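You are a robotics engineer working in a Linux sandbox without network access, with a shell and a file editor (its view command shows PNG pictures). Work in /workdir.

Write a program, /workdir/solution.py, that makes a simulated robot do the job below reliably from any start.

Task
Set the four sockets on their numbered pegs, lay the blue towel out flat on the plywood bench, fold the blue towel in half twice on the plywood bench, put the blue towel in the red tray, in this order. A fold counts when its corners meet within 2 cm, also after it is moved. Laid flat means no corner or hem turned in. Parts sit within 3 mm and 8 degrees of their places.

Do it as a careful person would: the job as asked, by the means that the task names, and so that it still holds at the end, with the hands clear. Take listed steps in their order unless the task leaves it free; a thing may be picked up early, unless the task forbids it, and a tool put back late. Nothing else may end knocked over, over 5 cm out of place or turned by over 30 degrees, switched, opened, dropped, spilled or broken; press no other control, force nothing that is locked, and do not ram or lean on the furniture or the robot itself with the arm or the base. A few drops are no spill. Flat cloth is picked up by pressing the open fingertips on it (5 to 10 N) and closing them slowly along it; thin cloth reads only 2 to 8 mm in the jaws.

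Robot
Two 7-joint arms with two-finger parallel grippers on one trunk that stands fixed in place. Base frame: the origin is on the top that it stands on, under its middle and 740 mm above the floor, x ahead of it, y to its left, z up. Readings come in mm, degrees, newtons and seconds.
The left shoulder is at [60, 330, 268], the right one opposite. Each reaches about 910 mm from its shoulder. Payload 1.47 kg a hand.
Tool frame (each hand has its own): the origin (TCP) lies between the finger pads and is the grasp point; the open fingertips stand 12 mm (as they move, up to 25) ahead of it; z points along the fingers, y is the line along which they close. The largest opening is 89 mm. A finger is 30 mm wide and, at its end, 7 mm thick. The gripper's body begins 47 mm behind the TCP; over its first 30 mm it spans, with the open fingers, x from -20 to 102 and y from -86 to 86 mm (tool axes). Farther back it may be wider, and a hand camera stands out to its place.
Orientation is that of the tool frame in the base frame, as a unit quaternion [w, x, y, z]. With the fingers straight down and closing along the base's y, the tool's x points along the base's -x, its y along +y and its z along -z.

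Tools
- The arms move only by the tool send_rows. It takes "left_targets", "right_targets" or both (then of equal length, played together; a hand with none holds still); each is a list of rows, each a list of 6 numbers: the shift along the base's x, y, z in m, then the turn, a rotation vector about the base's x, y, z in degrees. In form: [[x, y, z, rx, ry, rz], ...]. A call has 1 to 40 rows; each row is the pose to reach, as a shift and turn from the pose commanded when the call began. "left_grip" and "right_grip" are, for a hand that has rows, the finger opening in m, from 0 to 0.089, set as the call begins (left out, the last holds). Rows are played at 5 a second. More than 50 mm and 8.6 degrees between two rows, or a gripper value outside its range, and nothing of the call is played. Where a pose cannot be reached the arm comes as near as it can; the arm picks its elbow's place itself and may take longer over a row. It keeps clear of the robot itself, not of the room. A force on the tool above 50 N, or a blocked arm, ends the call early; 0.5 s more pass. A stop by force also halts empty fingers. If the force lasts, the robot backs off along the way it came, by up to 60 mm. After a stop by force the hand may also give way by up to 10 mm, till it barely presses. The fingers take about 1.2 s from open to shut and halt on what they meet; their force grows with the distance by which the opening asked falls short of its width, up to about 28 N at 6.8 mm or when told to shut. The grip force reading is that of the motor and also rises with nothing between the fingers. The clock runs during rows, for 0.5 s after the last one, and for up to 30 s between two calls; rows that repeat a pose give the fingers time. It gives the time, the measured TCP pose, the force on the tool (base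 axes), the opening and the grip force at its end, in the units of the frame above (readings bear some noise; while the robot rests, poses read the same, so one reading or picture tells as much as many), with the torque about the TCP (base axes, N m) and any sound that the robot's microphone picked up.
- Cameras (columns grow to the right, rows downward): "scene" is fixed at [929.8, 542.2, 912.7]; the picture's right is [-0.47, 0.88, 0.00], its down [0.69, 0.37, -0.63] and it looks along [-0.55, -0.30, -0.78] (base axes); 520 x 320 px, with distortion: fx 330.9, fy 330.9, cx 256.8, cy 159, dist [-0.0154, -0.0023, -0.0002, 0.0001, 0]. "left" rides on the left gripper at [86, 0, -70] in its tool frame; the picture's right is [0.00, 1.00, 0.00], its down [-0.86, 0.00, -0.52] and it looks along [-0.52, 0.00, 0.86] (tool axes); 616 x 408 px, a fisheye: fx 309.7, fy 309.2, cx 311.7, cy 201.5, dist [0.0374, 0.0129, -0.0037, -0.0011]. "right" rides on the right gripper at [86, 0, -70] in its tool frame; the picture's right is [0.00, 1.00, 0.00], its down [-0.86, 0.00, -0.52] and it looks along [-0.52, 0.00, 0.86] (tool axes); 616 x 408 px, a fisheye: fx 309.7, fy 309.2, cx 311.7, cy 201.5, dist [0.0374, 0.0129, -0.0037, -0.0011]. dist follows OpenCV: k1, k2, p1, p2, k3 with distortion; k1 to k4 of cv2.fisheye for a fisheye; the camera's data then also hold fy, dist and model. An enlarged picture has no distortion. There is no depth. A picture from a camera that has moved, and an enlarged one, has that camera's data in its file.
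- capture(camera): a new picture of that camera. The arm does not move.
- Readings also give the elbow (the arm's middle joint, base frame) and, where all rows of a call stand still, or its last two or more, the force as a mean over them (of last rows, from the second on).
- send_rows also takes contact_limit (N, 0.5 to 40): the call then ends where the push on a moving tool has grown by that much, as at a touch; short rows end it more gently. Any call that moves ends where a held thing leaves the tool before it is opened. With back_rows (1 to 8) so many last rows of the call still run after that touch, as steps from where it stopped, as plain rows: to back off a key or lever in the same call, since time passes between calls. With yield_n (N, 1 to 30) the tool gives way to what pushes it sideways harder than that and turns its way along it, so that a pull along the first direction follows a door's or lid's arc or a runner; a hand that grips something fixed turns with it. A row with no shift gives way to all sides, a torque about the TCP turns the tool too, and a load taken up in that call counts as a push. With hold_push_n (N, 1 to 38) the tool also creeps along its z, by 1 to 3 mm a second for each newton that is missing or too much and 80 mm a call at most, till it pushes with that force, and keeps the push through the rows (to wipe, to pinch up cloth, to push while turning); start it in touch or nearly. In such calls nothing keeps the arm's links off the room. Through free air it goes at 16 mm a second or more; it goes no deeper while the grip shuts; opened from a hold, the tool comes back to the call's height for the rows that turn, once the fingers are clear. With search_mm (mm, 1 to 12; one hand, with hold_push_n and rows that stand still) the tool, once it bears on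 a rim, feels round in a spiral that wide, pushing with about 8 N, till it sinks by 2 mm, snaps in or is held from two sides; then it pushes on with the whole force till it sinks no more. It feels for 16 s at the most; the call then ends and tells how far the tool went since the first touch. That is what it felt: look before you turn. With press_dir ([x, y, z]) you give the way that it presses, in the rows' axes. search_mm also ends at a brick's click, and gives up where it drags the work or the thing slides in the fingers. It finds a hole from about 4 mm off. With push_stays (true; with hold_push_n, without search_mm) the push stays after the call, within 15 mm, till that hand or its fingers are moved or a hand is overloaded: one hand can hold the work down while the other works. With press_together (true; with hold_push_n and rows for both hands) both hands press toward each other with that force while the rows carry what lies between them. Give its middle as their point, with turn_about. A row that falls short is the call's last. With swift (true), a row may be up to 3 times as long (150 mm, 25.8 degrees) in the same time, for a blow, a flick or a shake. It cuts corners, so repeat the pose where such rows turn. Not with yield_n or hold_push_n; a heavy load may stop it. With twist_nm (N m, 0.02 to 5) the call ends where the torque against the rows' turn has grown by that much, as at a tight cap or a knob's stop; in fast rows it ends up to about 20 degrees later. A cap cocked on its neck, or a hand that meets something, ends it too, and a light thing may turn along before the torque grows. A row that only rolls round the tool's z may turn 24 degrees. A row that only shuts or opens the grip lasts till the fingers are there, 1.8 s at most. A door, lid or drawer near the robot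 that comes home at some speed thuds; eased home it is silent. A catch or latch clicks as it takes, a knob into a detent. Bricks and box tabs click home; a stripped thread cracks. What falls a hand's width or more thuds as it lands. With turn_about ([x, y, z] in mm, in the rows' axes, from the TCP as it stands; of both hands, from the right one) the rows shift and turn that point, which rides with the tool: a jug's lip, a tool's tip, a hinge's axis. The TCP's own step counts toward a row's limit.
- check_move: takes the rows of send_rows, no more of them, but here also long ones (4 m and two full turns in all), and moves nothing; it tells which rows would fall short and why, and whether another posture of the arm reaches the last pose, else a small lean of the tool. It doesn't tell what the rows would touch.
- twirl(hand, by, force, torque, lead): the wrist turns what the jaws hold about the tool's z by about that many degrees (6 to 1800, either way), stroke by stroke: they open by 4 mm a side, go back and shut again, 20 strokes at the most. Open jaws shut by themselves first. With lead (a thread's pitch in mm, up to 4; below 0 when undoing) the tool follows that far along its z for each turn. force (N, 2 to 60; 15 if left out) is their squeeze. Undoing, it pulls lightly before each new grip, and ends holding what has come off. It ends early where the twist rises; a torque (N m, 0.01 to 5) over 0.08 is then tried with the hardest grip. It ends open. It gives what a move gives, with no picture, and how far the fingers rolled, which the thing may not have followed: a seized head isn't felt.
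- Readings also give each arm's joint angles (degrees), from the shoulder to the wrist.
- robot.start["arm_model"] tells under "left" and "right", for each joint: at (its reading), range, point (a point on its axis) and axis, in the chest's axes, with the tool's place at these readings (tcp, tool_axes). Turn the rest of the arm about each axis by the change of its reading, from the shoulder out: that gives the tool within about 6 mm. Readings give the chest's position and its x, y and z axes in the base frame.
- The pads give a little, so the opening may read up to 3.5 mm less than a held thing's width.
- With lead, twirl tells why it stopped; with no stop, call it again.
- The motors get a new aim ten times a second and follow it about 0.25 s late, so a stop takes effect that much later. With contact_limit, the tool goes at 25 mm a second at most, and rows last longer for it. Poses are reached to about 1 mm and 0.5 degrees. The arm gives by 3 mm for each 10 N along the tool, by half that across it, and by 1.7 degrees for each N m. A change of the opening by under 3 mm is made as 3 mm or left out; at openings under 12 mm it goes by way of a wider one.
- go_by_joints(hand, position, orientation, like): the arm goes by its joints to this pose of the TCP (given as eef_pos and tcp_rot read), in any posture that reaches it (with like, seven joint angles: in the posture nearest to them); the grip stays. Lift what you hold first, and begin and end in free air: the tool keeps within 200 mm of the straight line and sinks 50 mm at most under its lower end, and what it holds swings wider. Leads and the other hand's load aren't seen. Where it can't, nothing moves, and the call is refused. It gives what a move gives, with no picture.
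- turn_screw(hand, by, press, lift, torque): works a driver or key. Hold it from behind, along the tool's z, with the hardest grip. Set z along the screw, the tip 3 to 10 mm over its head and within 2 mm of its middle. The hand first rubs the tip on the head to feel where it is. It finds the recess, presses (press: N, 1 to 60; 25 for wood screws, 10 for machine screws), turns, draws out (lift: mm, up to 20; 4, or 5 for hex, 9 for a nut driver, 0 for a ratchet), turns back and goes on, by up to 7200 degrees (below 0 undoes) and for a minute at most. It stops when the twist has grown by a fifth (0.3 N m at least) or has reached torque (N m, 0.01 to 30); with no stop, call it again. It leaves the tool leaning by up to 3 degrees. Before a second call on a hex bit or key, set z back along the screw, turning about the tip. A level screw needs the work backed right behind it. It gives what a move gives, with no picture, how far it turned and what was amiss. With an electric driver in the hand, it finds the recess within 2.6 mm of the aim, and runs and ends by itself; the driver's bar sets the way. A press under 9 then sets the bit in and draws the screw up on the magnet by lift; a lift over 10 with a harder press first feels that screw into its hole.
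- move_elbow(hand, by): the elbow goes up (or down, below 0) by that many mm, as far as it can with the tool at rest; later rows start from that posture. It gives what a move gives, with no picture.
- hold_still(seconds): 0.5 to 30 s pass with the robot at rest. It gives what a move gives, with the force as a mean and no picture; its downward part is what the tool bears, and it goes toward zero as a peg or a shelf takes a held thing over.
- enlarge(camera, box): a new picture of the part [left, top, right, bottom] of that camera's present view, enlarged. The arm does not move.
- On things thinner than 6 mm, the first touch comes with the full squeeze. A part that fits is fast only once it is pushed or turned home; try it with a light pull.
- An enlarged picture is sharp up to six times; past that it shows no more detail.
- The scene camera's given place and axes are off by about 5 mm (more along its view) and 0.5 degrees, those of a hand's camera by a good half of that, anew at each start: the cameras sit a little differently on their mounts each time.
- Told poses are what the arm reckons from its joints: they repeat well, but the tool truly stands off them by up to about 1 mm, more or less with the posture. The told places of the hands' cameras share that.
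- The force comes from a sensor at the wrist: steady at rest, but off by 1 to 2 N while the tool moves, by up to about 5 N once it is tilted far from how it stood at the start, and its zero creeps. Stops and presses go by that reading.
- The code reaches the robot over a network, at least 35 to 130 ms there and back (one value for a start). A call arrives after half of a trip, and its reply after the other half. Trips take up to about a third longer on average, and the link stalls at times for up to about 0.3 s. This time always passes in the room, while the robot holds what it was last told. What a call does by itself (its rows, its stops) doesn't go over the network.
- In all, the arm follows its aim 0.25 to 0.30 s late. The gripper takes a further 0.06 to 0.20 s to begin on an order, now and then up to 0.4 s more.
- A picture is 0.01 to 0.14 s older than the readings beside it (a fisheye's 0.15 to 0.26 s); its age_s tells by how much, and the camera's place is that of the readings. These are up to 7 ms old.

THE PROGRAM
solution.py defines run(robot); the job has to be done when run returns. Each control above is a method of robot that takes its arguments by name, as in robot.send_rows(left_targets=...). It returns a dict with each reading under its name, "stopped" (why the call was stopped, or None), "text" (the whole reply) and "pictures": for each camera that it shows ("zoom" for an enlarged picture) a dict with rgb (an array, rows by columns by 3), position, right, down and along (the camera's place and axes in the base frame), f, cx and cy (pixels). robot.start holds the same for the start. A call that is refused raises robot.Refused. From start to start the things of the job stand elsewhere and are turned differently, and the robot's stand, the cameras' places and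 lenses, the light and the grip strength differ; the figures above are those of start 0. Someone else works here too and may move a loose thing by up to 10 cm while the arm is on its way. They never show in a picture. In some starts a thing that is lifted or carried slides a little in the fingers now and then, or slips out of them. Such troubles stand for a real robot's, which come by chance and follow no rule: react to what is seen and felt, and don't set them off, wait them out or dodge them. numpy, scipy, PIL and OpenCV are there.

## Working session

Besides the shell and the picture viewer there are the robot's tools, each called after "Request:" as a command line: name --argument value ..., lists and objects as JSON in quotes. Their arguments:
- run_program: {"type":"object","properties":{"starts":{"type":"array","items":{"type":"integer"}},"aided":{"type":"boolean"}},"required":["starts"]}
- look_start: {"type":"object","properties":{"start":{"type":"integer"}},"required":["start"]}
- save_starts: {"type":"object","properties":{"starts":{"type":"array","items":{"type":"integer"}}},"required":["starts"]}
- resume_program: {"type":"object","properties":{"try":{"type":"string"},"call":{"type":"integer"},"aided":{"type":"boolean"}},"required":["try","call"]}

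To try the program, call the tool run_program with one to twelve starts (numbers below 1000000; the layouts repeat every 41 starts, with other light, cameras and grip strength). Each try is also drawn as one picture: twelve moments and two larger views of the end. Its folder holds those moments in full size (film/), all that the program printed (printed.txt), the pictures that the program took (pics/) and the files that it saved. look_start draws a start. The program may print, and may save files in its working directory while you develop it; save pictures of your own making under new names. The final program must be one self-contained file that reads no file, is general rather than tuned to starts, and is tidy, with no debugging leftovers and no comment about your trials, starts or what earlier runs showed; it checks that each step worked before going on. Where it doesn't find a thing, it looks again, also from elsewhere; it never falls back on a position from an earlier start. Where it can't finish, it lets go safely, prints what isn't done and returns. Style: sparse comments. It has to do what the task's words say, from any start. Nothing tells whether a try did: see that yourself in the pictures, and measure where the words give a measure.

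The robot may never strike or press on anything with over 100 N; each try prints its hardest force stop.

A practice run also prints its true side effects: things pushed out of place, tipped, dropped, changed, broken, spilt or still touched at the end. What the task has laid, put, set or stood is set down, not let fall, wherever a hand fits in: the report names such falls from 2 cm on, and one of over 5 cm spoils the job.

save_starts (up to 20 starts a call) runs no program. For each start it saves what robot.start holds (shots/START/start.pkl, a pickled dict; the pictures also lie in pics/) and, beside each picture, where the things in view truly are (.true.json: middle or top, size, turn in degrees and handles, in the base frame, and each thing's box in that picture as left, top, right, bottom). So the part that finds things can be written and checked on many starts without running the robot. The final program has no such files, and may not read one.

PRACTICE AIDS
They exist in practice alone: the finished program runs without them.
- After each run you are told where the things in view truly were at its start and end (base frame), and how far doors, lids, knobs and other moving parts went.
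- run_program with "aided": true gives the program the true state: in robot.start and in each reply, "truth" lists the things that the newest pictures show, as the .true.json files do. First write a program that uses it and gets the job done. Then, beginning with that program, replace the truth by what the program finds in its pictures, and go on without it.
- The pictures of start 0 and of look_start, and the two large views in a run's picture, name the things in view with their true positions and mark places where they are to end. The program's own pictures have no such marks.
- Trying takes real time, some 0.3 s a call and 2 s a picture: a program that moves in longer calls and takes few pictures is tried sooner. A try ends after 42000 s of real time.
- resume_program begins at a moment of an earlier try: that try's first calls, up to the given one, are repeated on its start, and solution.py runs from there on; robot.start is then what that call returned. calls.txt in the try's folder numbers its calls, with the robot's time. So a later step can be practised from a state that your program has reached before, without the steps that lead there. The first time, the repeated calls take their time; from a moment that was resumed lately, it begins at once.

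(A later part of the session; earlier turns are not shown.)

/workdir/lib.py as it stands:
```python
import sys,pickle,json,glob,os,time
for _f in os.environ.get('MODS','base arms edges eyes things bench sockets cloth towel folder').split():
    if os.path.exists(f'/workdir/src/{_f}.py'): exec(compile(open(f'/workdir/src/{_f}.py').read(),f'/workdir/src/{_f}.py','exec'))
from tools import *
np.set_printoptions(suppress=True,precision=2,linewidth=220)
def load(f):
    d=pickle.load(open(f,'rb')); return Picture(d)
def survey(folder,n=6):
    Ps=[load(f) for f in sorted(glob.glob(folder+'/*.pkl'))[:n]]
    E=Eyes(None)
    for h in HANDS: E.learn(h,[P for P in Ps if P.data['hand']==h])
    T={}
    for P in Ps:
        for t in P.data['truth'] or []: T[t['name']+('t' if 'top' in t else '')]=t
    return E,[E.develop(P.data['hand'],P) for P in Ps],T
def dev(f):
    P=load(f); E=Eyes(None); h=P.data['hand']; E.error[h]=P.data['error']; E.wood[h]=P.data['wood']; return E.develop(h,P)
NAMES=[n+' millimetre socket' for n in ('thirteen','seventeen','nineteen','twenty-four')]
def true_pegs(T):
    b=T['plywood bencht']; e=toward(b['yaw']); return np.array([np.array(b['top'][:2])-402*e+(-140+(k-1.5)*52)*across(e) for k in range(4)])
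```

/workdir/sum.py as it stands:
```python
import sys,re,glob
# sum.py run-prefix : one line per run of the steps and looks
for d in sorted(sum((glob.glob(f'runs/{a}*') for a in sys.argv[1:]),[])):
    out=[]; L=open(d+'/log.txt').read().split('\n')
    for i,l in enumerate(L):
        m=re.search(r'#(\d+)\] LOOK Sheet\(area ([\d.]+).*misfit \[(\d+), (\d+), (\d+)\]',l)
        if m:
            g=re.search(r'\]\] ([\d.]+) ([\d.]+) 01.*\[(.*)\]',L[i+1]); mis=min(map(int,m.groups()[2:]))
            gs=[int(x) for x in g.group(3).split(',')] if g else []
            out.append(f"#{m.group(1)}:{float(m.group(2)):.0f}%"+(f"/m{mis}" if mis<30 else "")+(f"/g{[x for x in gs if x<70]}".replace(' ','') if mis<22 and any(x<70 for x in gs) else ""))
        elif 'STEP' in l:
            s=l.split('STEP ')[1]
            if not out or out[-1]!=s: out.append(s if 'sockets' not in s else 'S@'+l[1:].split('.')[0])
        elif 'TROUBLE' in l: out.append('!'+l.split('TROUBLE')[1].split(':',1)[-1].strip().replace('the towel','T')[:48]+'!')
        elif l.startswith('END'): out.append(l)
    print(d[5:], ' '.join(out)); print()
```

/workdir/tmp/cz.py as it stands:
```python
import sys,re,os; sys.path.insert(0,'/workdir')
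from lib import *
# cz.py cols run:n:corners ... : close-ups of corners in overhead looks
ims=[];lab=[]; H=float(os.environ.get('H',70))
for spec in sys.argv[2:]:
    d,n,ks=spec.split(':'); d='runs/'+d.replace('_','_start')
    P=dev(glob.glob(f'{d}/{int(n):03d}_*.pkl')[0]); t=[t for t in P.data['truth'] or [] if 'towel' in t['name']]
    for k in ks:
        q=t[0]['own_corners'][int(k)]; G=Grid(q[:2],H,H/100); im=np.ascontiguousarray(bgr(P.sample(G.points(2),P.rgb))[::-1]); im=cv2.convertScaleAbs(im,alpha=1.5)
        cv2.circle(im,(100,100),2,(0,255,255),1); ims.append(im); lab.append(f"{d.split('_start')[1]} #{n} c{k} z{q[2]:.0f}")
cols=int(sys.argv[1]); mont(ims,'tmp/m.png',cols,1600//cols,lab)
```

```bash
cd /workdir && cat src/eyes.py src/bench.py; sed -n 1,140p src/sockets.py
```

```text
CAMERA_AT = np.array([86.3, 0.0, -69.1])
CAMERA_AXES = np.array([[0.0, 1.0, 0.0], [-0.8559, 0.0, -0.5172], [-0.5172, 0.0, 0.8559]])
# Outline of an open finger as the hand's camera sees it: from, to, inward (tool axes).
FINGER_EDGES = (((-11.2, 44.4, 11.3), (9.7, 44.4, 11.3), (0, 0, -1)),
                ((-14.2, 44.4, 8.3), (-14.2, 44.4, -18.7), (1, 0, 0)),
                ((16.4, 47.5, 9.8), (16.4, 49.5, 9.8), (0, 0, -1)),
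                ((16.4, 50.9, 7.8), (16.4, 50.9, -0.2), (0, -1, 0)))


def tint(rgb):
    """Red and blue against green, on a log scale, so that shade drops out."""
    logs = np.log(np.asarray(rgb, np.float32) + 6)
    return logs[..., ::2] - logs[..., 1:2]


def wood_colour(pictures):
    """The commonest yellowish colour of the top that the robot stands on."""
    spots = Grid((150, 0), (130, 260), 6).points()
    pixels = np.concatenate([p.sample(spots, cv2.blur(p.rgb, (3, 3)))[p.shows(spots)] for p in pictures])
    pixels = pixels[(pixels.max(1) > 50) & (tint(pixels)[:, 1] < -0.2)]
    tints = tint(pixels)
    middle = np.median(tints, 0)
    for radius in (0.15, 0.1, 0.08):
        near = np.linalg.norm(tints - middle, axis=1) < radius
        middle = np.median(tints[near], 0)
    return np.median(pixels[near], 0)


def mount_error(pictures):
    """How the camera sits on its mount, from the outline of the open fingers."""
    view = pictures[0].placed(CAMERA_AT, CAMERA_AXES)
    image = -60 * np.log(np.mean([p.rgb.max(2) for p in pictures], 0).astype(np.float32) + 10)
    points, along, inward = [], [], []
    for mirror, (a, b, into) in itertools.product(np.array([[1.0, 1, 1], [1, -1, 1]]), FINGER_EDGES):
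        points += list(np.linspace(a, b, 7) * mirror)
        along += [unit(np.subtract(b, a)) * mirror] * 7
        inward += [into * mirror] * 7
    points, along, inward = map(np.array, (points, along, inward))
    error = np.zeros(4)
    for span in (8, 6, 3, 1.5, 1):
        found, normal, step = edge_hits(view.nudged(error), image, points, along, inward, span)

        def misfit(e):
            return ((view.nudged(e).project(points) - found) * normal).sum(1) * (step > 2)

        error = optimize.least_squares(misfit, error, loss="cauchy", f_scale=max(span / 3, 0.4)).x
    return error


class Eyes:
    """Pictures from the hands, with the mount corrected and the colours taken relative to the plywood."""

    def __init__(self, arms):
        self.arms = arms
        self.error, self.wood, self.lens = {}, {}, {}

    def take(self, hand, box=None):
        if self.arms.moving:
            self.arms.wait(0.5)
        robot = self.arms.robot
        reply = robot.capture(camera=hand) if box is None else robot.enlarge(camera=hand, box=box)
        return Picture(self.arms.note(reply)["pictures"][hand if box is None else "zoom"])

    def learn(self, hand, pictures):
        self.error[hand] = mount_error(pictures)
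        self.wood[hand] = wood_colour(pictures)
        self.lens[hand] = pictures[0]

    def develop(self, hand, picture):
        picture = picture.nudged(self.error[hand])
        smooth = cv2.GaussianBlur(picture.rgb.astype(np.float32), (0, 0), 0.7)
        picture.light = picture.rgb * (100 / self.wood[hand]).astype(np.float32)
        picture.tint = tint(smooth) - tint(self.wood[hand])
        return picture

    def look(self, hand):
        return self.develop(hand, self.take(hand))

    def zoom(self, hand, point, half):
        rot = self.arms.rot(hand)
        view = self.lens[hand].placed(self.arms.pos(hand) + rot.apply(CAMERA_AT), rot.apply(CAMERA_AXES))
        reach = min(max(52, half * view.f[0] / dist(point, view.pos)), 200)
        u, v = np.clip(view.nudged(self.error[hand]).project(point), reach, [view.w - reach, view.h - reach])
        return self.develop(hand, self.take(hand, [int(k) for k in (u - reach, v - reach, u + reach, v + reach)]))
class Bench:
    """What is known to stand on the bench, as seen from above."""

    def __init__(self):
        self.grid = Grid((350, 0), (750, 1000), 5)
        self.rail, self.sockets = None, {}

    def votes(self, pictures, kind, z):
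        """In how many pictures each cell at height z is of that kind."""
        points, total = self.grid.points(z), 0
        for picture in pictures:
            steep = np.linalg.norm(points[..., :2] - picture.pos[:2], axis=2) < 1.9 * (picture.pos[2] - z)
            total = total + steep * picture.sample(points, kind(picture).astype(np.float32))
        return total

    def draw(self, pictures):
        wood = self.votes(pictures, woody, 0) > 0.6
        self.wood = ndimage.binary_opening(wood, np.ones((3, 3)))
        labels = ndimage.label(self.wood)[0]
        self.wood = (np.bincount(labels.ravel()) > 400)[labels] & self.wood
        box = cv2.boxPoints(cv2.minAreaRect(cv2.findNonZero(self.wood.astype(np.uint8))))
        self.top = cv2.fillConvexPoly(np.zeros(wood.shape, np.uint8), box.round().astype(np.int32), 1) > 0
        self.corners = self.grid.xy(box)
        self.wall = self.backboard(pictures)
        self.cloth = self.largest((self.votes(pictures, clothy, 10) > 0.6) & ~wood)
        self.tray = self.largest((self.votes(pictures, lambda p: dyed(p, 0), 15) > 0.6) & ~wood)
        self.relief = ndimage.grey_dilation(np.maximum(130.0 * self.wall, 30.0 * self.tray), 3)

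    def backboard(self, pictures):
        """All that lies beyond the side on which blue paint stands."""
        def blue(side):
            line = np.linspace(at(side[0], 50), at(side[1], 50), 60)[None]
            seen = np.concatenate([p.sample(line, p.tint)[p.shows(line)] @ [-1, 1] > 0.7 for p in pictures])
            return (seen.sum() + 1) / (len(seen) + 2)

        a, b = max(zip(self.corners, np.roll(self.corners, -1, 0)), key=blue)
        return (self.grid.points()[..., :2] - a) @ unit(a + b - 2 * self.corners.mean(0)) > -10

    def largest(self, mask):
        """The largest broad patch that lies within the plywood's outline."""
        labels = ndimage.label(ndimage.binary_opening(mask & self.top, np.ones((5, 5))))[0]
        return ndimage.binary_fill_holes(labels == 1 + np.argmax(np.bincount(labels.ravel(), minlength=2)[1:]))

    def lookup(self, raster, xy):
        cells = np.clip(np.rint(self.grid.cells(xy)).astype(int), 0, np.array(raster.shape[::-1]) - 1)
        return raster[cells[..., 1], cells[..., 0]]

    def height(self, xy, without=None, margin=2.0, cloth=55.0):
        top = np.maximum(self.lookup(self.relief, xy), RAIL_TOP * (self.rail.gap(xy) < margin))
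        top = np.maximum(top, cloth * self.lookup(self.cloth, xy))
        discs = [(self.rail.peg(k), 7, PEG_TOP) for k in range(4)] + [(np.zeros(2), 50, 125)]
        for k, socket in self.sockets.items():
            if k != without:
                z = socket.middle[2] + (LENGTH / 2 if socket.tilt < 30 else socket.radius)
                discs += [(socket.middle[:2] + d * socket.axis[:2], socket.radius + 0.5, z) for d in (-14, 0, 14)]
        centres, radii, heights = (np.array(v) for v in zip(*discs))
        inside = ((xy[..., None, :] - centres) ** 2).sum(-1) < (radii + margin) ** 2
        return np.maximum(top, (inside * heights).max(-1))

    def candidates(self, pictures, k):
        """Where the k-th socket may be, likeliest first."""
        spots = []
        ring = 38 * np.array([toward(a) for a in range(0, 360, 20)])
        for picture in pictures:
            for xy, area, _ in marks(picture, k, 10):
                if (dist(xy, self.rail.tag(k)) > 16 and self.lookup(self.wood, xy + ring).mean() > 0.25
                        and not self.lookup(self.tray, xy)):
                    weight = min(area, 150) * (0.1 if self.lookup(self.cloth, xy) else 1)
                    spots.append((xy - 0.6 * RADII[k] * unit(picture.pos[:2] - xy), weight))
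        found = []
        while spots:
            support = [sum(w for b, w in spots if dist(a, b) < 20) for a, _ in spots]
            middle = spots[int(np.argmax(support))][0]
            near = [spot for spot in spots if dist(spot[0], middle) < 20]
            found.append(np.average([xy for xy, _ in near], 0, [w for _, w in near]))
            spots = [spot for spot in spots if dist(spot[0], middle) > 35]
        return found

    def clearing(self, k, near):
        """Open places on the bench, roomy and close ones first."""
        cells = self.grid.points()[::6, ::6, :2].reshape(-1, 2)
        filled = ndimage.binary_closing(self.wood, np.ones((11, 11)))
        room = self.lookup(ndimage.distance_transform_edt(filled) * self.grid.step, cells)
        room = np.minimum(room, self.rail.gap(cells))
        for j, socket in self.sockets.items():
            if j != k:
                room = np.minimum(room, np.linalg.norm(cells - socket.middle[:2], axis=1) - 20)
        worth = 5 * np.minimum(room, 80) - np.linalg.norm(cells - near, axis=1) - 5 * np.maximum(130 - cells[:, 0], 0)
        places = []
        for i in np.argsort(-worth):
            if room[i] > 45 and len(places) < 6 and all(dist(cells[i], p) > 70 for p in places):
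                places.append(cells[i])
        return places
TRAVEL = 170.0
GRIP_Z = 36.0
PITCHES = (0, -12, -24, -34, 14)
# Where a hand stands (x, y, z, yaw) to see the bench; the right hand's is the mirror image.
VIEWS = ((330, 520, 400, -90), (480, 220, 360, 0), (330, 260, 400, 90))
MORE_VIEWS = ((420, 200, 260, -70), (300, 150, 230, 0), (520, 330, 300, 50), (240, 570, 260, 90))


class Worker:
    def __init__(self, robot):
        self.arms = Arms(robot)
        self.eyes = Eyes(self.arms)
        self.bench = Bench()

    def side(self, hand):
        return 1 if hand == "left" else -1

    def park(self, hand):
        """Out of the way, in a plain posture."""
        arms, side = self.arms, self.side(hand)
        rest = pose((200, 620 * side), 300, 60 * side)
        if dist(arms.aim[hand], rest) > 5 and not arms.astray(hand):
            arms.withdraw(hand, 110)
            arms.attempt({hand: arms.way(hand, rest, TRAVEL)})
        if dist(arms.aim[hand], rest) > 5 or arms.astray(hand):
            arms.unwind(hand, rest, [-64, -32, 0, 134, 0, 78, 0])
        if dist(arms.aim[hand], rest) > 5:
            arms.unwind(hand, pose(arms.shoulder[hand][:2] + [330, 0], 320, 0), [0, -10, 0, 120, 0, 60, 0])
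            arms.attempt({hand: arms.way(hand, rest, TRAVEL)})

    def survey(self, views):
        arms, shots = self.arms, {h: [] for h in HANDS}
        for x, y, z, yaw in views:
            ways = {}
            for hand in HANDS:
                xy = (x, y * self.side(hand))
                goal = pose(xy, z, yaw * self.side(hand), 12 * arms.outward(hand, xy))
                ways[hand] = [arms.here(hand, z=max(arms.aim[hand][2], 230)), goal]
            arms.attempt(ways, grips={h: OPEN for h in HANDS})
            for hand in HANDS:
                shots[hand].append(self.eyes.take(hand))
        for hand in HANDS:
            if hand not in self.eyes.error:
                self.eyes.learn(hand, shots[hand])
        return [self.eyes.develop(hand, shot) for hand in HANDS for shot in shots[hand]]


class SocketSetter:
    def __init__(self, worker):
        self.worker, self.arms, self.eyes, self.bench = worker, worker.arms, worker.eyes, worker.bench
        self.seated = set()
        self.busy = None
        self.spoilt, self.blind, self.missing = [], [], []

    def set_all(self):
        bench = self.bench
        pictures = self.worker.survey(VIEWS)
        bench.rail = Rail.spot(pictures)
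        if bench.rail is None:
            pictures += self.worker.survey(MORE_VIEWS)
            bench.rail = Rail.spot(pictures)
        if bench.rail is None:
            raise Trouble("the pegs were not found")
        bench.draw(pictures)
        self.pictures = pictures
        for k in range(4):
            for xy in bench.candidates(pictures, k)[:1]:
                bench.sockets[k] = Socket(k, at(xy, 0))
        self.measure_rail()
        order = sorted(range(4), key=lambda k: -dist(bench.sockets[k].foot[:2], bench.rail.middle) if k in bench.sockets else 0)
        for k in 12 * order:
            if k not in self.seated and self.missing.count(k) < 2:
                try:
                    self.step(k)
                except Trouble:
                    if self.busy:
                        self.worker.park(self.busy)
                    self.busy = None
        if len(self.seated) < 4:
            raise Trouble("not on its peg: socket " + ", ".join(str(SIZES[k]) for k in range(4) if k not in self.seated))

    def step(self, k):
        """Finds the socket and brings it one move nearer to its peg."""
        socket = self.locate(k)
        if socket is None:
            self.missing.append(k)
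            return
        self.bench.sockets[k] = socket
        if self.sits(socket):
            self.seated.add(k)
            return
        lying = socket.tilt > 45
        for moves in (self.standing_up, self.rolling_out) if lying else (self.onto_peg, self.passing_on):
            plan = self.choose(socket, moves(socket))
            if plan:
                self.transfer(socket, *plan, to_peg=moves == self.onto_peg)
                return
        raise Trouble("no way to take the socket")

    def sits(self, socket):
        return (dist(socket.foot[:2], self.bench.rail.peg(socket.k)) < 3.5 and socket.tilt < 5
                and abs(socket.foot[2] - RAIL_TOP) < 2.5)

    def use(self, hand):
        self.worker.park(other(hand))
        if self.arms.astray(hand):
            self.worker.park(hand)
        self.busy = hand

    def switching(self, hand):
        return 0.8 if self.busy == other(hand) else 0.0

    def look_from(self, xy, z, then=None, opening=OPEN):
        """Brings a hand over xy, best one that also reaches the next place."""
        arms, options = self.arms, []
        for hand in HANDS:
            onward = 0 if then is None else min(
                [9.0] + [arms.strain(hand, pitched(then, 48, arms.azimuth(hand, then), p)) for p in PITCHES])
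            own = []
            for turn, pitch, back in itertools.product(range(-120, 121, 30), PITCHES[:4], (0, 40)):
                yaw = arms.azimuth(hand, xy) + turn
                p = pitched(xy + back * toward(yaw), z, yaw, pitch)
                cost = min(arms.strain(hand, pitched(xy, GRIP_Z, yaw, pitch)), 20) + arms.strain(hand, p) / 4
                if cost < math.inf:
                    cost += onward + self.switching(hand) + self.crowding(p, opening) + back / 20
                    cost += 4 * self.bench.lookup(self.bench.cloth, xy + np.outer([20, 30, 40], toward(yaw))).mean()
                    cost += 8 * sum(dist(xy, old) < 30 and abs(wrap(yaw - was)) < 50 for old, was in self.blind)
                    own.append((cost + abs(yaw - arms.aim[hand][3]) / 400, hand, p))
            options += sorted(own, key=lambda o: o[0])[:6]
        for cost, hand, p in sorted(options, key=lambda o: o[0]):
            if cost < math.inf:
                self.use(hand)
                way = arms.way(hand, p, self.hop(hand, p))
                if arms.possible({hand: way}) and not arms.attempt({hand: way}, grips={hand: opening}):
                    return hand
        if options:
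            raise Trouble("no way to the socket")
        return None

    def measure_rail(self):
```

```bash
cd /workdir && python3 sum.py 065 && H=290 python3 looks.py 4 065_1 065_7
```

```text
065_start0 S@123 #26:28% gather trail take_peak #39:58% gather trail !no two corners were found! #51:50% gather trail !T slipped! !T slipped! !end late! END 794.0

065_start1 S@158 #33:25% gather trail take_peak #41:89% spread #44:96%/m27 spread #47:95%/m23 spread #50:96%/m22 spread #53:96%/m23 spread #56:96%/m29 spread !end late! END 656.6

065_start12 S@130 #26:26% gather trail take_peak #33:63% spread #36:92% spread #39:94% spread #42:95% spread #45:94% spread #48:95% spread #51:96% spread !end late! END 660.9

065_start13 S@106 #26:25% gather !the pinch is empty! #28:26% gather trail !no two corners were found! #40:4% gather !T is out of reach! !there is no view of T! !there is no view of T! !there is no view of T! !there is no view of T! !there is no view of T! !there is no view of T! !there is no view of T! !there is no view of T! !there is no view of T! !there is no view of T! !there is no view of T! !there is no view of T! !there is no view of T! !there is no view of T! !there is no view of T! !there is no view of T! !there is no view of T! !there is no view of T! !there is no view of T! !there is no view of T! !there is no view of T! !end T is not laid out and folded! END 421.6

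065_start17 S@110 #26:24% gather trail !no two corners were found! #39:29% gather trail !a move was cut short: stopped in row 10 (right h! !a move was cut short: stopped in row 10 (right h! #48:30% gather trail take_peak !T is not in sight! !T is not in sight! !end late! END 665.5

065_start2 S@147 #33:26% gather trail !T does not lie as expected! !T does not lie as expected! #37:14% gather trail !T is not in sight! !T is not in sight! #40:14% gather trail !T is not in sight! !T is not in sight! #43:14% gather trail !T is not in sight! !T is not in sight! #46:13% gather trail !T is not in sight! !T is not in sight! #49:13% gather trail !T is not in sight! !T is not in sight! #52:16% gather trail !T is not in sight! !T is not in sight! #55:16% gather trail !T is not in sight! !T is not in sight! #58:13% gather trail !T is out of reach! !T is out of reach! #60:13% gather trail !T is not in sight! !T is not in sight! !end late! END 651.2

065_start21 S@172 #30:25% gather trail !no two corners were found! #43:40% gather trail take_peak !end late! END 633.8

065_start26 S@127 #29:24% gather trail take_peak #40:61% gather trail !no two corners were found! #53:19% gather trail take_peak !end late! END 807.1

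065_start3 S@149 #31:24% gather trail !no two corners were found! #43:34% gather trail !no two corners were found! !end late! END 652.9

065_start38 S@115 #26:26% gather trail !a move was cut short: stopped in row 20 (right h! !a move was cut short: stopped in row 20 (right h! #28:18% gather trail take_peak #42:88% spread #45:84% spread #48:91% spread #51:90% spread !end late! END 663.3

065_start6 S@112 #26:24% gather trail take_peak #38:87% spread #41:96% spread #44:97%/m16 spread #47:95% spread #50:94%/m27 spread !end late! END 641.9

065_start7 S@179 #30:26% gather trail take_peak #38:90% spread #41:97%/m25 spread #44:96% spread !T slipped! #47:25% gather trail take_peak !end late! END 659.4
```

View /workdir/tmp/m.png

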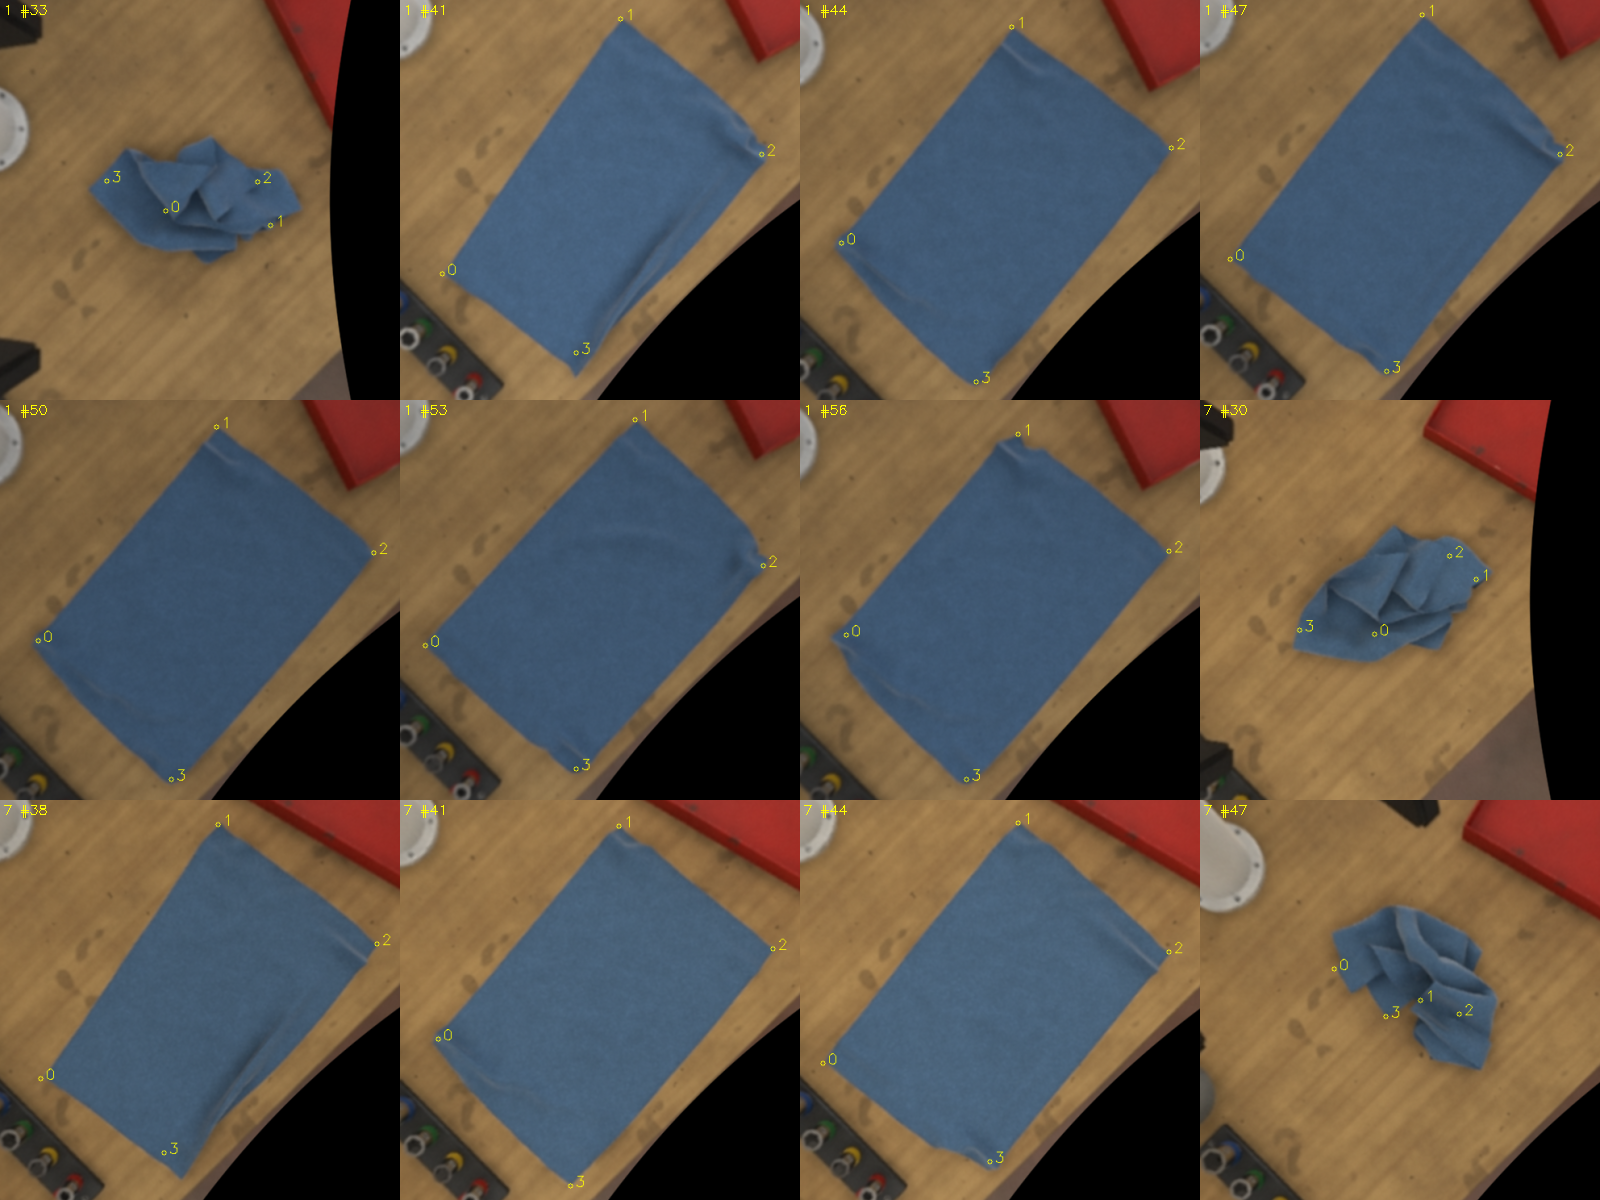

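```bash
cd /workdir && ls runs/065_start1 | head -80 | tr '\n' ' '; echo; grep -n "LOOK" runs/065_start1/log.txt | cut -c1-250; grep -n "LOOK" runs/065_start7/log.txt | cut -c1-250; head -5 runs/065_start1/calls.txt; awk '$0 ~ /37[0-5]\.[0-9]/' runs/065_start1/calls.txt | cut -c1-150 | head -20; cat exp/e40.py exp/e39.py
```

```text
001_left.pkl 002_right.pkl 003_left.pkl 004_right.pkl 005_left.pkl 006_right.pkl 007_right_zoom.pkl 008_right_zoom.pkl 009_right_zoom.pkl 010_right_zoom.pkl 011_right_zoom.pkl 012_right_zoom.pkl 013_right_zoom.pkl 014_right_zoom.pkl 015_right_zoom.pkl 016_right_zoom.pkl 017_right_zoom.pkl 018_right_zoom.pkl 019_left.pkl 020_left.pkl 021_right.pkl 022_left.pkl 023_right.pkl 024_right_zoom.pkl 025_right_zoom.pkl 026_right_zoom.pkl 027_left.pkl 028_right.pkl 029_left.pkl 030_right.pkl 031_left.pkl 032_right.pkl 033_left.pkl 034_left.pkl 035_right.pkl 036_right.pkl 037_left.pkl 038_left.pkl 039_left.pkl 040_left.pkl 041_left.pkl 042_right.pkl 043_left.pkl 044_left.pkl 045_left.pkl 046_right.pkl 047_left.pkl 048_left.pkl 049_right.pkl 050_left.pkl 051_right.pkl 052_left.pkl 053_left.pkl 054_left.pkl 055_right.pkl 056_left.pkl 057_left.pkl 058_right.pkl calls.txt film film.png log.txt pics printed.txt solution.py 
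86:[181.4 #33] LOOK Sheet(area 24.6 box 250x203 hid 0 ([380. 141.] a132 f23) ([516. 219.] a92 f4) ([488. 271.] a130 f16) ([387. 319.] a111 f12) ([267. 301.] a111 f10) ([214. 245.] a93 f4)) misfit [188, 102, 62]
137:[320.4 #41] LOOK Sheet(area 88.6 box 448x289 hid 0 ([608. 133.] a101 f9) ([401. 322.] a88 f6) ([147. -41.] a92 f5) ([ 334. -186.] a90 f3)) misfit [31, 83, 131]
164:[373.3 #44] LOOK Sheet(area 95.7 box 452x295 hid 0 ([ 342. -158.] a92 f7) ([624. 180.] a95 f6) ([400. 352.] a92 f3) ([144.  42.] a94 f6)) misfit [27, 83, 129]
187:[431.8 #47] LOOK Sheet(area 95.0 box 449x292 hid 0 ([ 346. -190.] a86 f9) ([602. 127.] a99 f7) ([401. 322.] a92 f4) ([126. -25.] a96 f6)) misfit [23, 82, 130]
214:[489.8 #50] LOOK Sheet(area 96.5 box 450x295 hid 0 ([ 338. -156.] a91 f7) ([630. 173.] a95 f8) ([408. 352.] a94 f3) ([142.  41.] a96 f8)) misfit [22, 80, 126]
239:[548.0 #53] LOOK Sheet(area 95.8 box 450x292 hid 0 ([ 332. -188.] a91 f10) ([611. 114.] a111 f10) ([425. 315.] a93 f4) ([124.  -6.] a94 f6)) misfit [23, 80, 126]
266:[609.4 #56] LOOK Sheet(area 95.5 box 451x295 hid 0 ([ 336. -158.] a91 f10) ([632. 171.] a93 f4) ([410. 339.] a108 f15) ([149.  51.] a109 f9)) misfit [29, 83, 128]
108:[203.3 #30] LOOK Sheet(area 25.5 box 262x190 hid 0 ([433.  69.] a105 f10) ([509. 177.] a97 f8) ([450. 228.] a139 f19) ([369. 242.] a112 f9) ([228.  69.] a84 f7)) misfit [182, 101, 49]
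157:[341.2 #38] LOOK Sheet(area 89.6 box 447x293 hid 0 ([ 342. -187.] a86 f4) ([622. 147.] a97 f6) ([397. 320.] a94 f6) ([148. -43.] a90 f2)) misfit [32, 81, 127]
178:[399.3 #41] LOOK Sheet(area 96.7 box 451x296 hid 0 ([ 318. -188.] a93 f5) ([609. 149.] a93 f4) ([389. 322.] a100 f9) ([122.  17.] a96 f6)) misfit [25, 84, 131]
203:[457.2 #44] LOOK Sheet(area 96.0 box 449x295 hid 0 ([ 358. -174.] a97 f9) ([607. 136.] a95 f5) ([393. 321.] a102 f7) ([116. -19.] a92 f6)) misfit [31, 84, 133]
227:[514.4 #47] LOOK Sheet(area 24.7 box 286x166 hid 0 ([439.  43.] a87 f9) ([461. 143.] a129 f17) ([439. 210.] a140 f29) ([227. 235.] a103 f8) ([250. 156.] a134 f29) ([305. 119.] a106 f12) ([346.  88.] a133 f18)) misfit [164, 84, 41]
1 4.6 s send_rows
2 8.0 s send_rows
3 9.1 s hold_still
4 9.1 s capture
5 9.2 s capture
251 372.2 s send_rows
252 373.3 s hold_still
253 373.3 s capture
254 373.6 s check_move
def run(robot):
    A, H = quick(robot)
    for h in HANDS:
        brief(A, h, "before")
        r = A.note(robot.move_elbow(hand=h, by=300)); log(r["text"][:300]); brief(A, h, "after")
    for h in HANDS:
        H.worker.park(h); brief(A, h, "parked")
        s = H.worker.side(h)
        for xy, yaw in (((420, -150 * s), -40 * s), ((250, 100 * s), -90 * s), ((600, 200 * s), 0), ((150, 100 * s), -120 * s), ((300, 500 * s), 30 * s), ((400, -200 * s), -50 * s)):
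            r = A.attempt({h: A.way(h, pose(xy, 250, yaw), 250)}); brief(A, h, f"moved {r}")
        r = A.note(robot.move_elbow(hand=h, by=300)); log(r["text"][:200]); brief(A, h, "after")
        r = A.note(robot.move_elbow(hand=h, by=300)); log(r["text"][:200]); brief(A, h, "after")
        H.worker.park(h); brief(A, h, "parked")
def rel(A, tag, o, n, e):
    if truth(A, "towel"): log("RES", tag, [np.r_[(c[:2] - o) @ n, (c[:2] - o) @ e, c[2]].round().astype(int).tolist() for c in corners(A)], "max", round(spatial.distance.pdist(corners(A)).max()), "top", truth(A, "towel")[0]["top_z"])
def run(robot):
    A, H = quick(robot); h = "left"
    A.note(robot.capture(camera="scene")); C = corners(A); o = C[0, :2]; n = toward(-51); e = toward(-141)
    def see(tag):
        A.move(h, pitched(o + 10 * e - 12 * n - 10 * toward(39), 70, 39, -28)); raw(A, h, 55, at(o + 20 * e - 10 * n, 8)); rel(A, tag, o, n, e)
    def press(xy, secs, yaw=39):
        p = on_tips(xy, 0, yaw, (0, 0)); A.move(h, raised(p, 45), raised(p, 22)); A.attempt({h: [raised(p, -5)]}, contact_limit=7)
        if secs: A.wait(secs)
        A.move(h, raised(p, 45))
    A.move(h, A.here(h, z=150), pose(o, 150, 39), grip=0)
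    see("start")
    press(o + 18 * e - 14 * n, 0); see("short")
    press(o + 18 * e - 14 * n, 8); see("long")
    press(o + 100 * e - 12 * n, 8); see("long mid")
    press(o + 18 * e - 135 * n, 2); see("crease")
    press(o + 18 * e - 14 * n, 2); see("again")
    A.wait(20); see("waited")
```

```bash
cd /workdir && grep -l "hold_push_n" exp/*.py old/*.py; grep -n "hold_push_n" exp/*.py old/*.py | cut -c1-220 | head -40; grep -n "swift" exp/*.py old/*.py | cut -c1-200 | head; awk '$2>=397 && $2<=400.5' runs/065_start7/calls.txt; awk '$2>=355 && $2<=372' runs/065_start1/calls.txt
```

```text
exp/e14.py
exp/e17.py
exp/e23.py
exp/e24.py
exp/e3.py
exp/e8.py
exp/prim.py
old/arms.py
old/sockets.py
old/towel.py
exp/e14.py:7:    A.attempt({R: [pose(xy, 20, yaw)]}, contact_limit=4); A.grip(R, 0, rows=4, hold_push_n=8)
exp/e14.py:9:    A.move(R, pose(xy, 40, yaw)); A.attempt({R: [pose(xy, 20, yaw)]}, contact_limit=4); A.grip(R, 45, rows=3, hold_push_n=6)
exp/e14.py:17:        A.attempt({h: [pose(xy, 20, yaw)]}, contact_limit=4); A.grip(h, to, rows=2, hold_push_n=7); brief(A, h, "pinch")
exp/e17.py:11:        A.attempt({h: [pose(xy, 20, yaw)]}, contact_limit=4); A.grip(h, to, rows=2, hold_push_n=7)
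exp/e23.py:14:        A.grip(hand, 0, rows=2, hold_push_n=force, press_dir=[0, 0, -1])
exp/e24.py:15:        A.grip(hand, 0, rows=2, hold_push_n=force, press_dir=[0, 0, -1])
exp/e3.py:31:    r = A.grip(g, 40, rows=3, hold_push_n=7); brief(A, g, r)
exp/e3.py:32:    r = A.grip(g, 0, rows=8, hold_push_n=7); brief(A, g, r)
exp/e8.py:31:            r = A.note(robot.send_rows(right_targets=[[0]*6]*3, hold_push_n=12, search_mm=4, press_dir=[0,0,-1])); A.settle(h); brief(A, h, "search"); log([(k, v) for k, v in r.items() if not k.startswith(("
exp/prim.py:7:    A.grip(h, 0, rows=2, hold_push_n=push)
exp/prim.py:14:        A.grip(h, 0, rows=2, hold_push_n=push)
exp/prim.py:49:        A.grip(h, 0, rows=2, hold_push_n=push, press_dir=[0, 0, -1]); brief(A, h, "pinched")
old/arms.py:107:            if halt or "hold_push_n" in options:
old/sockets.py:377:                arms.send({hand: [arms.aim[hand]] * 3}, hold_push_n=14, search_mm=4, press_dir=[0, 0, -1])
old/towel.py:125:        arms.grip(hand, 0, rows=2, hold_push_n=spot.push, press_dir=[0, 0, -1])
old/towel.py:128:            arms.grip(hand, 0, rows=2, hold_push_n=spot.push + 3, press_dir=[0, 0, -1])
271 398.2 s send_rows
272 399.3 s hold_still
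273 399.4 s capture
274 399.6 s check_move
245 355.4 s hold_still
246 361.4 s send_rows
247 362.9 s send_rows
248 364.2 s send_rows
249 369.8 s send_rows
250 369.9 s check_move
```

```bash
cd /workdir && sed -n 137,165p runs/065_start1/log.txt | cut -c1-230; H=60 python3 tmp/cz.py 4 065_1:44:01 065_7:41:01 065_1:47:23 065_7:44:23
```

```text
[320.4 #41] LOOK Sheet(area 88.6 box 448x289 hid 0 ([608. 133.] a101 f9) ([401. 322.] a88 f6) ([147. -41.] a92 f5) ([ 334. -186.] a90 f3)) misfit [31, 83, 131]
 T [[139, -42, 1], [397, 328, 5], [602, 131, 1], [333, -157, 1]] 0.89 27.0 01,23,03,12,02,13: [451, 394, 226, 284, 494, 489]
[320.4 #41 cpu0.0] hems  -> (Hem([608. 133.] 137 free 273), Hem([608. 133.] -131 free 415), Hem([401. 322.] -125 free 437), Hem([401. 322.] -41 free 275), Hem([147. -41.] -38 free 233), Hem([147. -41.] 55 free 435), Hem([ 334. -18
[320.4 #41 cpu0.0] best_hem  -> Hem([147. -41.] 55 free 435)
[320.4 #41] STEP spread
   impossible {'right': '[181.8 -14.4  24.  145.5  -0.    0. ]', 'left': '[389.  287.2  24.  -34.5   0.   -0. ]'} row 5: the arm would meet the robot's body; short by 24.0 mm and 48.0 
   impossible {'right': '[181.8 -14.4  24.  145.5  -0.    0. ]', 'left': '[389.  287.2  24.  -34.5   0.   -0. ]'} row 7: the arm would meet the robot's body; short by 24.0 mm and 48.0 
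    {'right': 36.0}  r t 325.7 [181.7 -14.7 149.1] [-35.   0.   0.] F [0.7 0.3 0.1] w 35.9 0.1 q [ 79 -20 -10 150  -4  49 107] ez 561.1
    {'left': 36.0}  l t 327.9 [389.8 288.3 149.9] [-35.   0.   0.] F [ 0.1  0.1 -0.2] w 35.5 0.1 q [ 58 -31 -49 150 -29  55  -4] ez 536.9
   HALT stopped in row 2 (right hand): the force on the tool changed by as much as was asked; the commanded pose now lies on the row's line, as far along as t  {'contact_limit': 4} r t 333.4 [179.9 -13.1  26.4] [-35.  -0.   0.] F 
    {'right': 0} {'hold_push_n': 7, 'press_dir': [0, 0, -1]} r t 335.1 [180.1 -13.1  26.3] [-35.  -0.   0.] F [-0.5 -0.6  6.8] w 2.5 27.6 q [ 78   1  -9 156   1  22 103] ez 560.1
   HALT stopped in row 2 (left hand): the force on the tool changed by as much as was asked; the commanded pose now lies on the row's line, as far along as th  {'contact_limit': 4} l t 340.7 [378.7 286.3  26.3] [-34.  -0.   0.] F 
    {'left': 0} {'hold_push_n': 7, 'press_dir': [0, 0, -1]} l t 343.1 [378.2 283.9  28.1] [-35.  -0.  -0.] F [-3.5 -6.5  7.3] w 2.5 27.8 q [ 80  -5 -74 159 -13  23 -18] ez 561.0
[343.1 #43 cpu0.5] take  -> {right: ([181.8 -14.4  24.  -34.5   0.   -0. ], Spot), left: ([389.  287.2  24.  -34.5   0.   -0. ], Spot)}
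   HALT stopped in row 1 (left hand): the force on the tool changed by as much as was asked; the commanded pose now lies on the row's line, as far along as th  {'contact_limit': 2.2} l t 347.2 [374.9 280.6 331.8] [-35.  -0.   0.] 
   HALT stopped in row 1 (left hand): the force on the tool changed by as much as was asked; the commanded pose now lies on the row's line, as far along as th  {'contact_limit': 2.2} r t 347.2 [181.5 -12.  335.1] [-35.  -0.   0.] 
   HALT stopped in row 1 (left hand): the force on the tool changed by as much as was asked; the commanded pose now lies on the row's line, as far along as th  {'contact_limit': 2.2} l t 348.3 [374.2 278.9 331.3] [-35.  -1.  -0.] 
   HALT stopped in row 1 (left hand): the force on the tool changed by as much as was asked; the commanded pose now lies on the row's line, as far along as th  {'contact_limit': 2.2} r t 348.3 [180.8 -13.2 334.5] [-35.  -0.   0.] 
   HALT stopped in row 1 (right hand): the force on the tool changed by as much as was asked; the commanded pose now lies on the row's line, as far along as t  {'contact_limit': 2.2} l t 349.3 [373.  277.7 331.4] [-35.  -1.  -0.] 
   HALT stopped in row 1 (right hand): the force on the tool changed by as much as was asked; the commanded pose now lies on the row's line, as far along as t  {'contact_limit': 2.2} r t 349.3 [179.8 -14.2 335.3] [-35.  -0.   0.] 
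   HALT stopped in row 1 (left hand): the force on the tool changed by as much as was asked; the commanded pose now lies on the row's line, as far along as th  {'contact_limit': 2.2} l t 350.3 [372.2 276.4 331.4] [-35.  -0.  -0.] 
   HALT stopped in row 1 (left hand): the force on the tool changed by as much as was asked; the commanded pose now lies on the row's line, as far along as th  {'contact_limit': 2.2} r t 350.3 [179.3 -15.1 334.7] [-35.  -0.   0.] 
[350.3 #43 cpu0.1] hoist  -> 349.53
[361.4 #43 cpu0.3] lay  -> ([280. 180.], 50, [-0.8  0.6])
    {'left': 30, 'right': 30}  l t 362.9 [391.7 315.5  32.2] [-41.   0.  -0.] F [ 0.3  0.1 -0.2] w 30.0 0.1 q [ 66  -2 -65 158  -6  23 -34] ez 562.0
    {'left': 30, 'right': 30}  r t 362.9 [168.4  47.9  29.8] [-41.   0.   0.] F [ 0.6  0.4 -0.2] w 30.4 0.1 q [ 80   9  -6 145   2  27 114] ez 550.1
    {'left': 89.0}  l t 372.2 [336.4 142.5 401.7] [-45.  11. -11.] F [ 0.1  0.1 -0.4] w 88.7 0.0 q [ 59 -42 -16 127 -12  78   1] ez 519.9
[373.3 #44] LOOK Sheet(area 95.7 box 452x295 hid 0 ([ 342. -158.] a92 f7) ([624. 180.] a95 f6) ([400. 352.] a92 f3) ([144.  42.] a94 f6)) misfit [27, 83, 129]
 T [[150, 45, 1], [397, 358, 2], [628, 183, 1], [345, -157, 9]] 0.96 17.0 01,23,03,12,02,13: [399, 442, 281, 290, 498, 518]
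```

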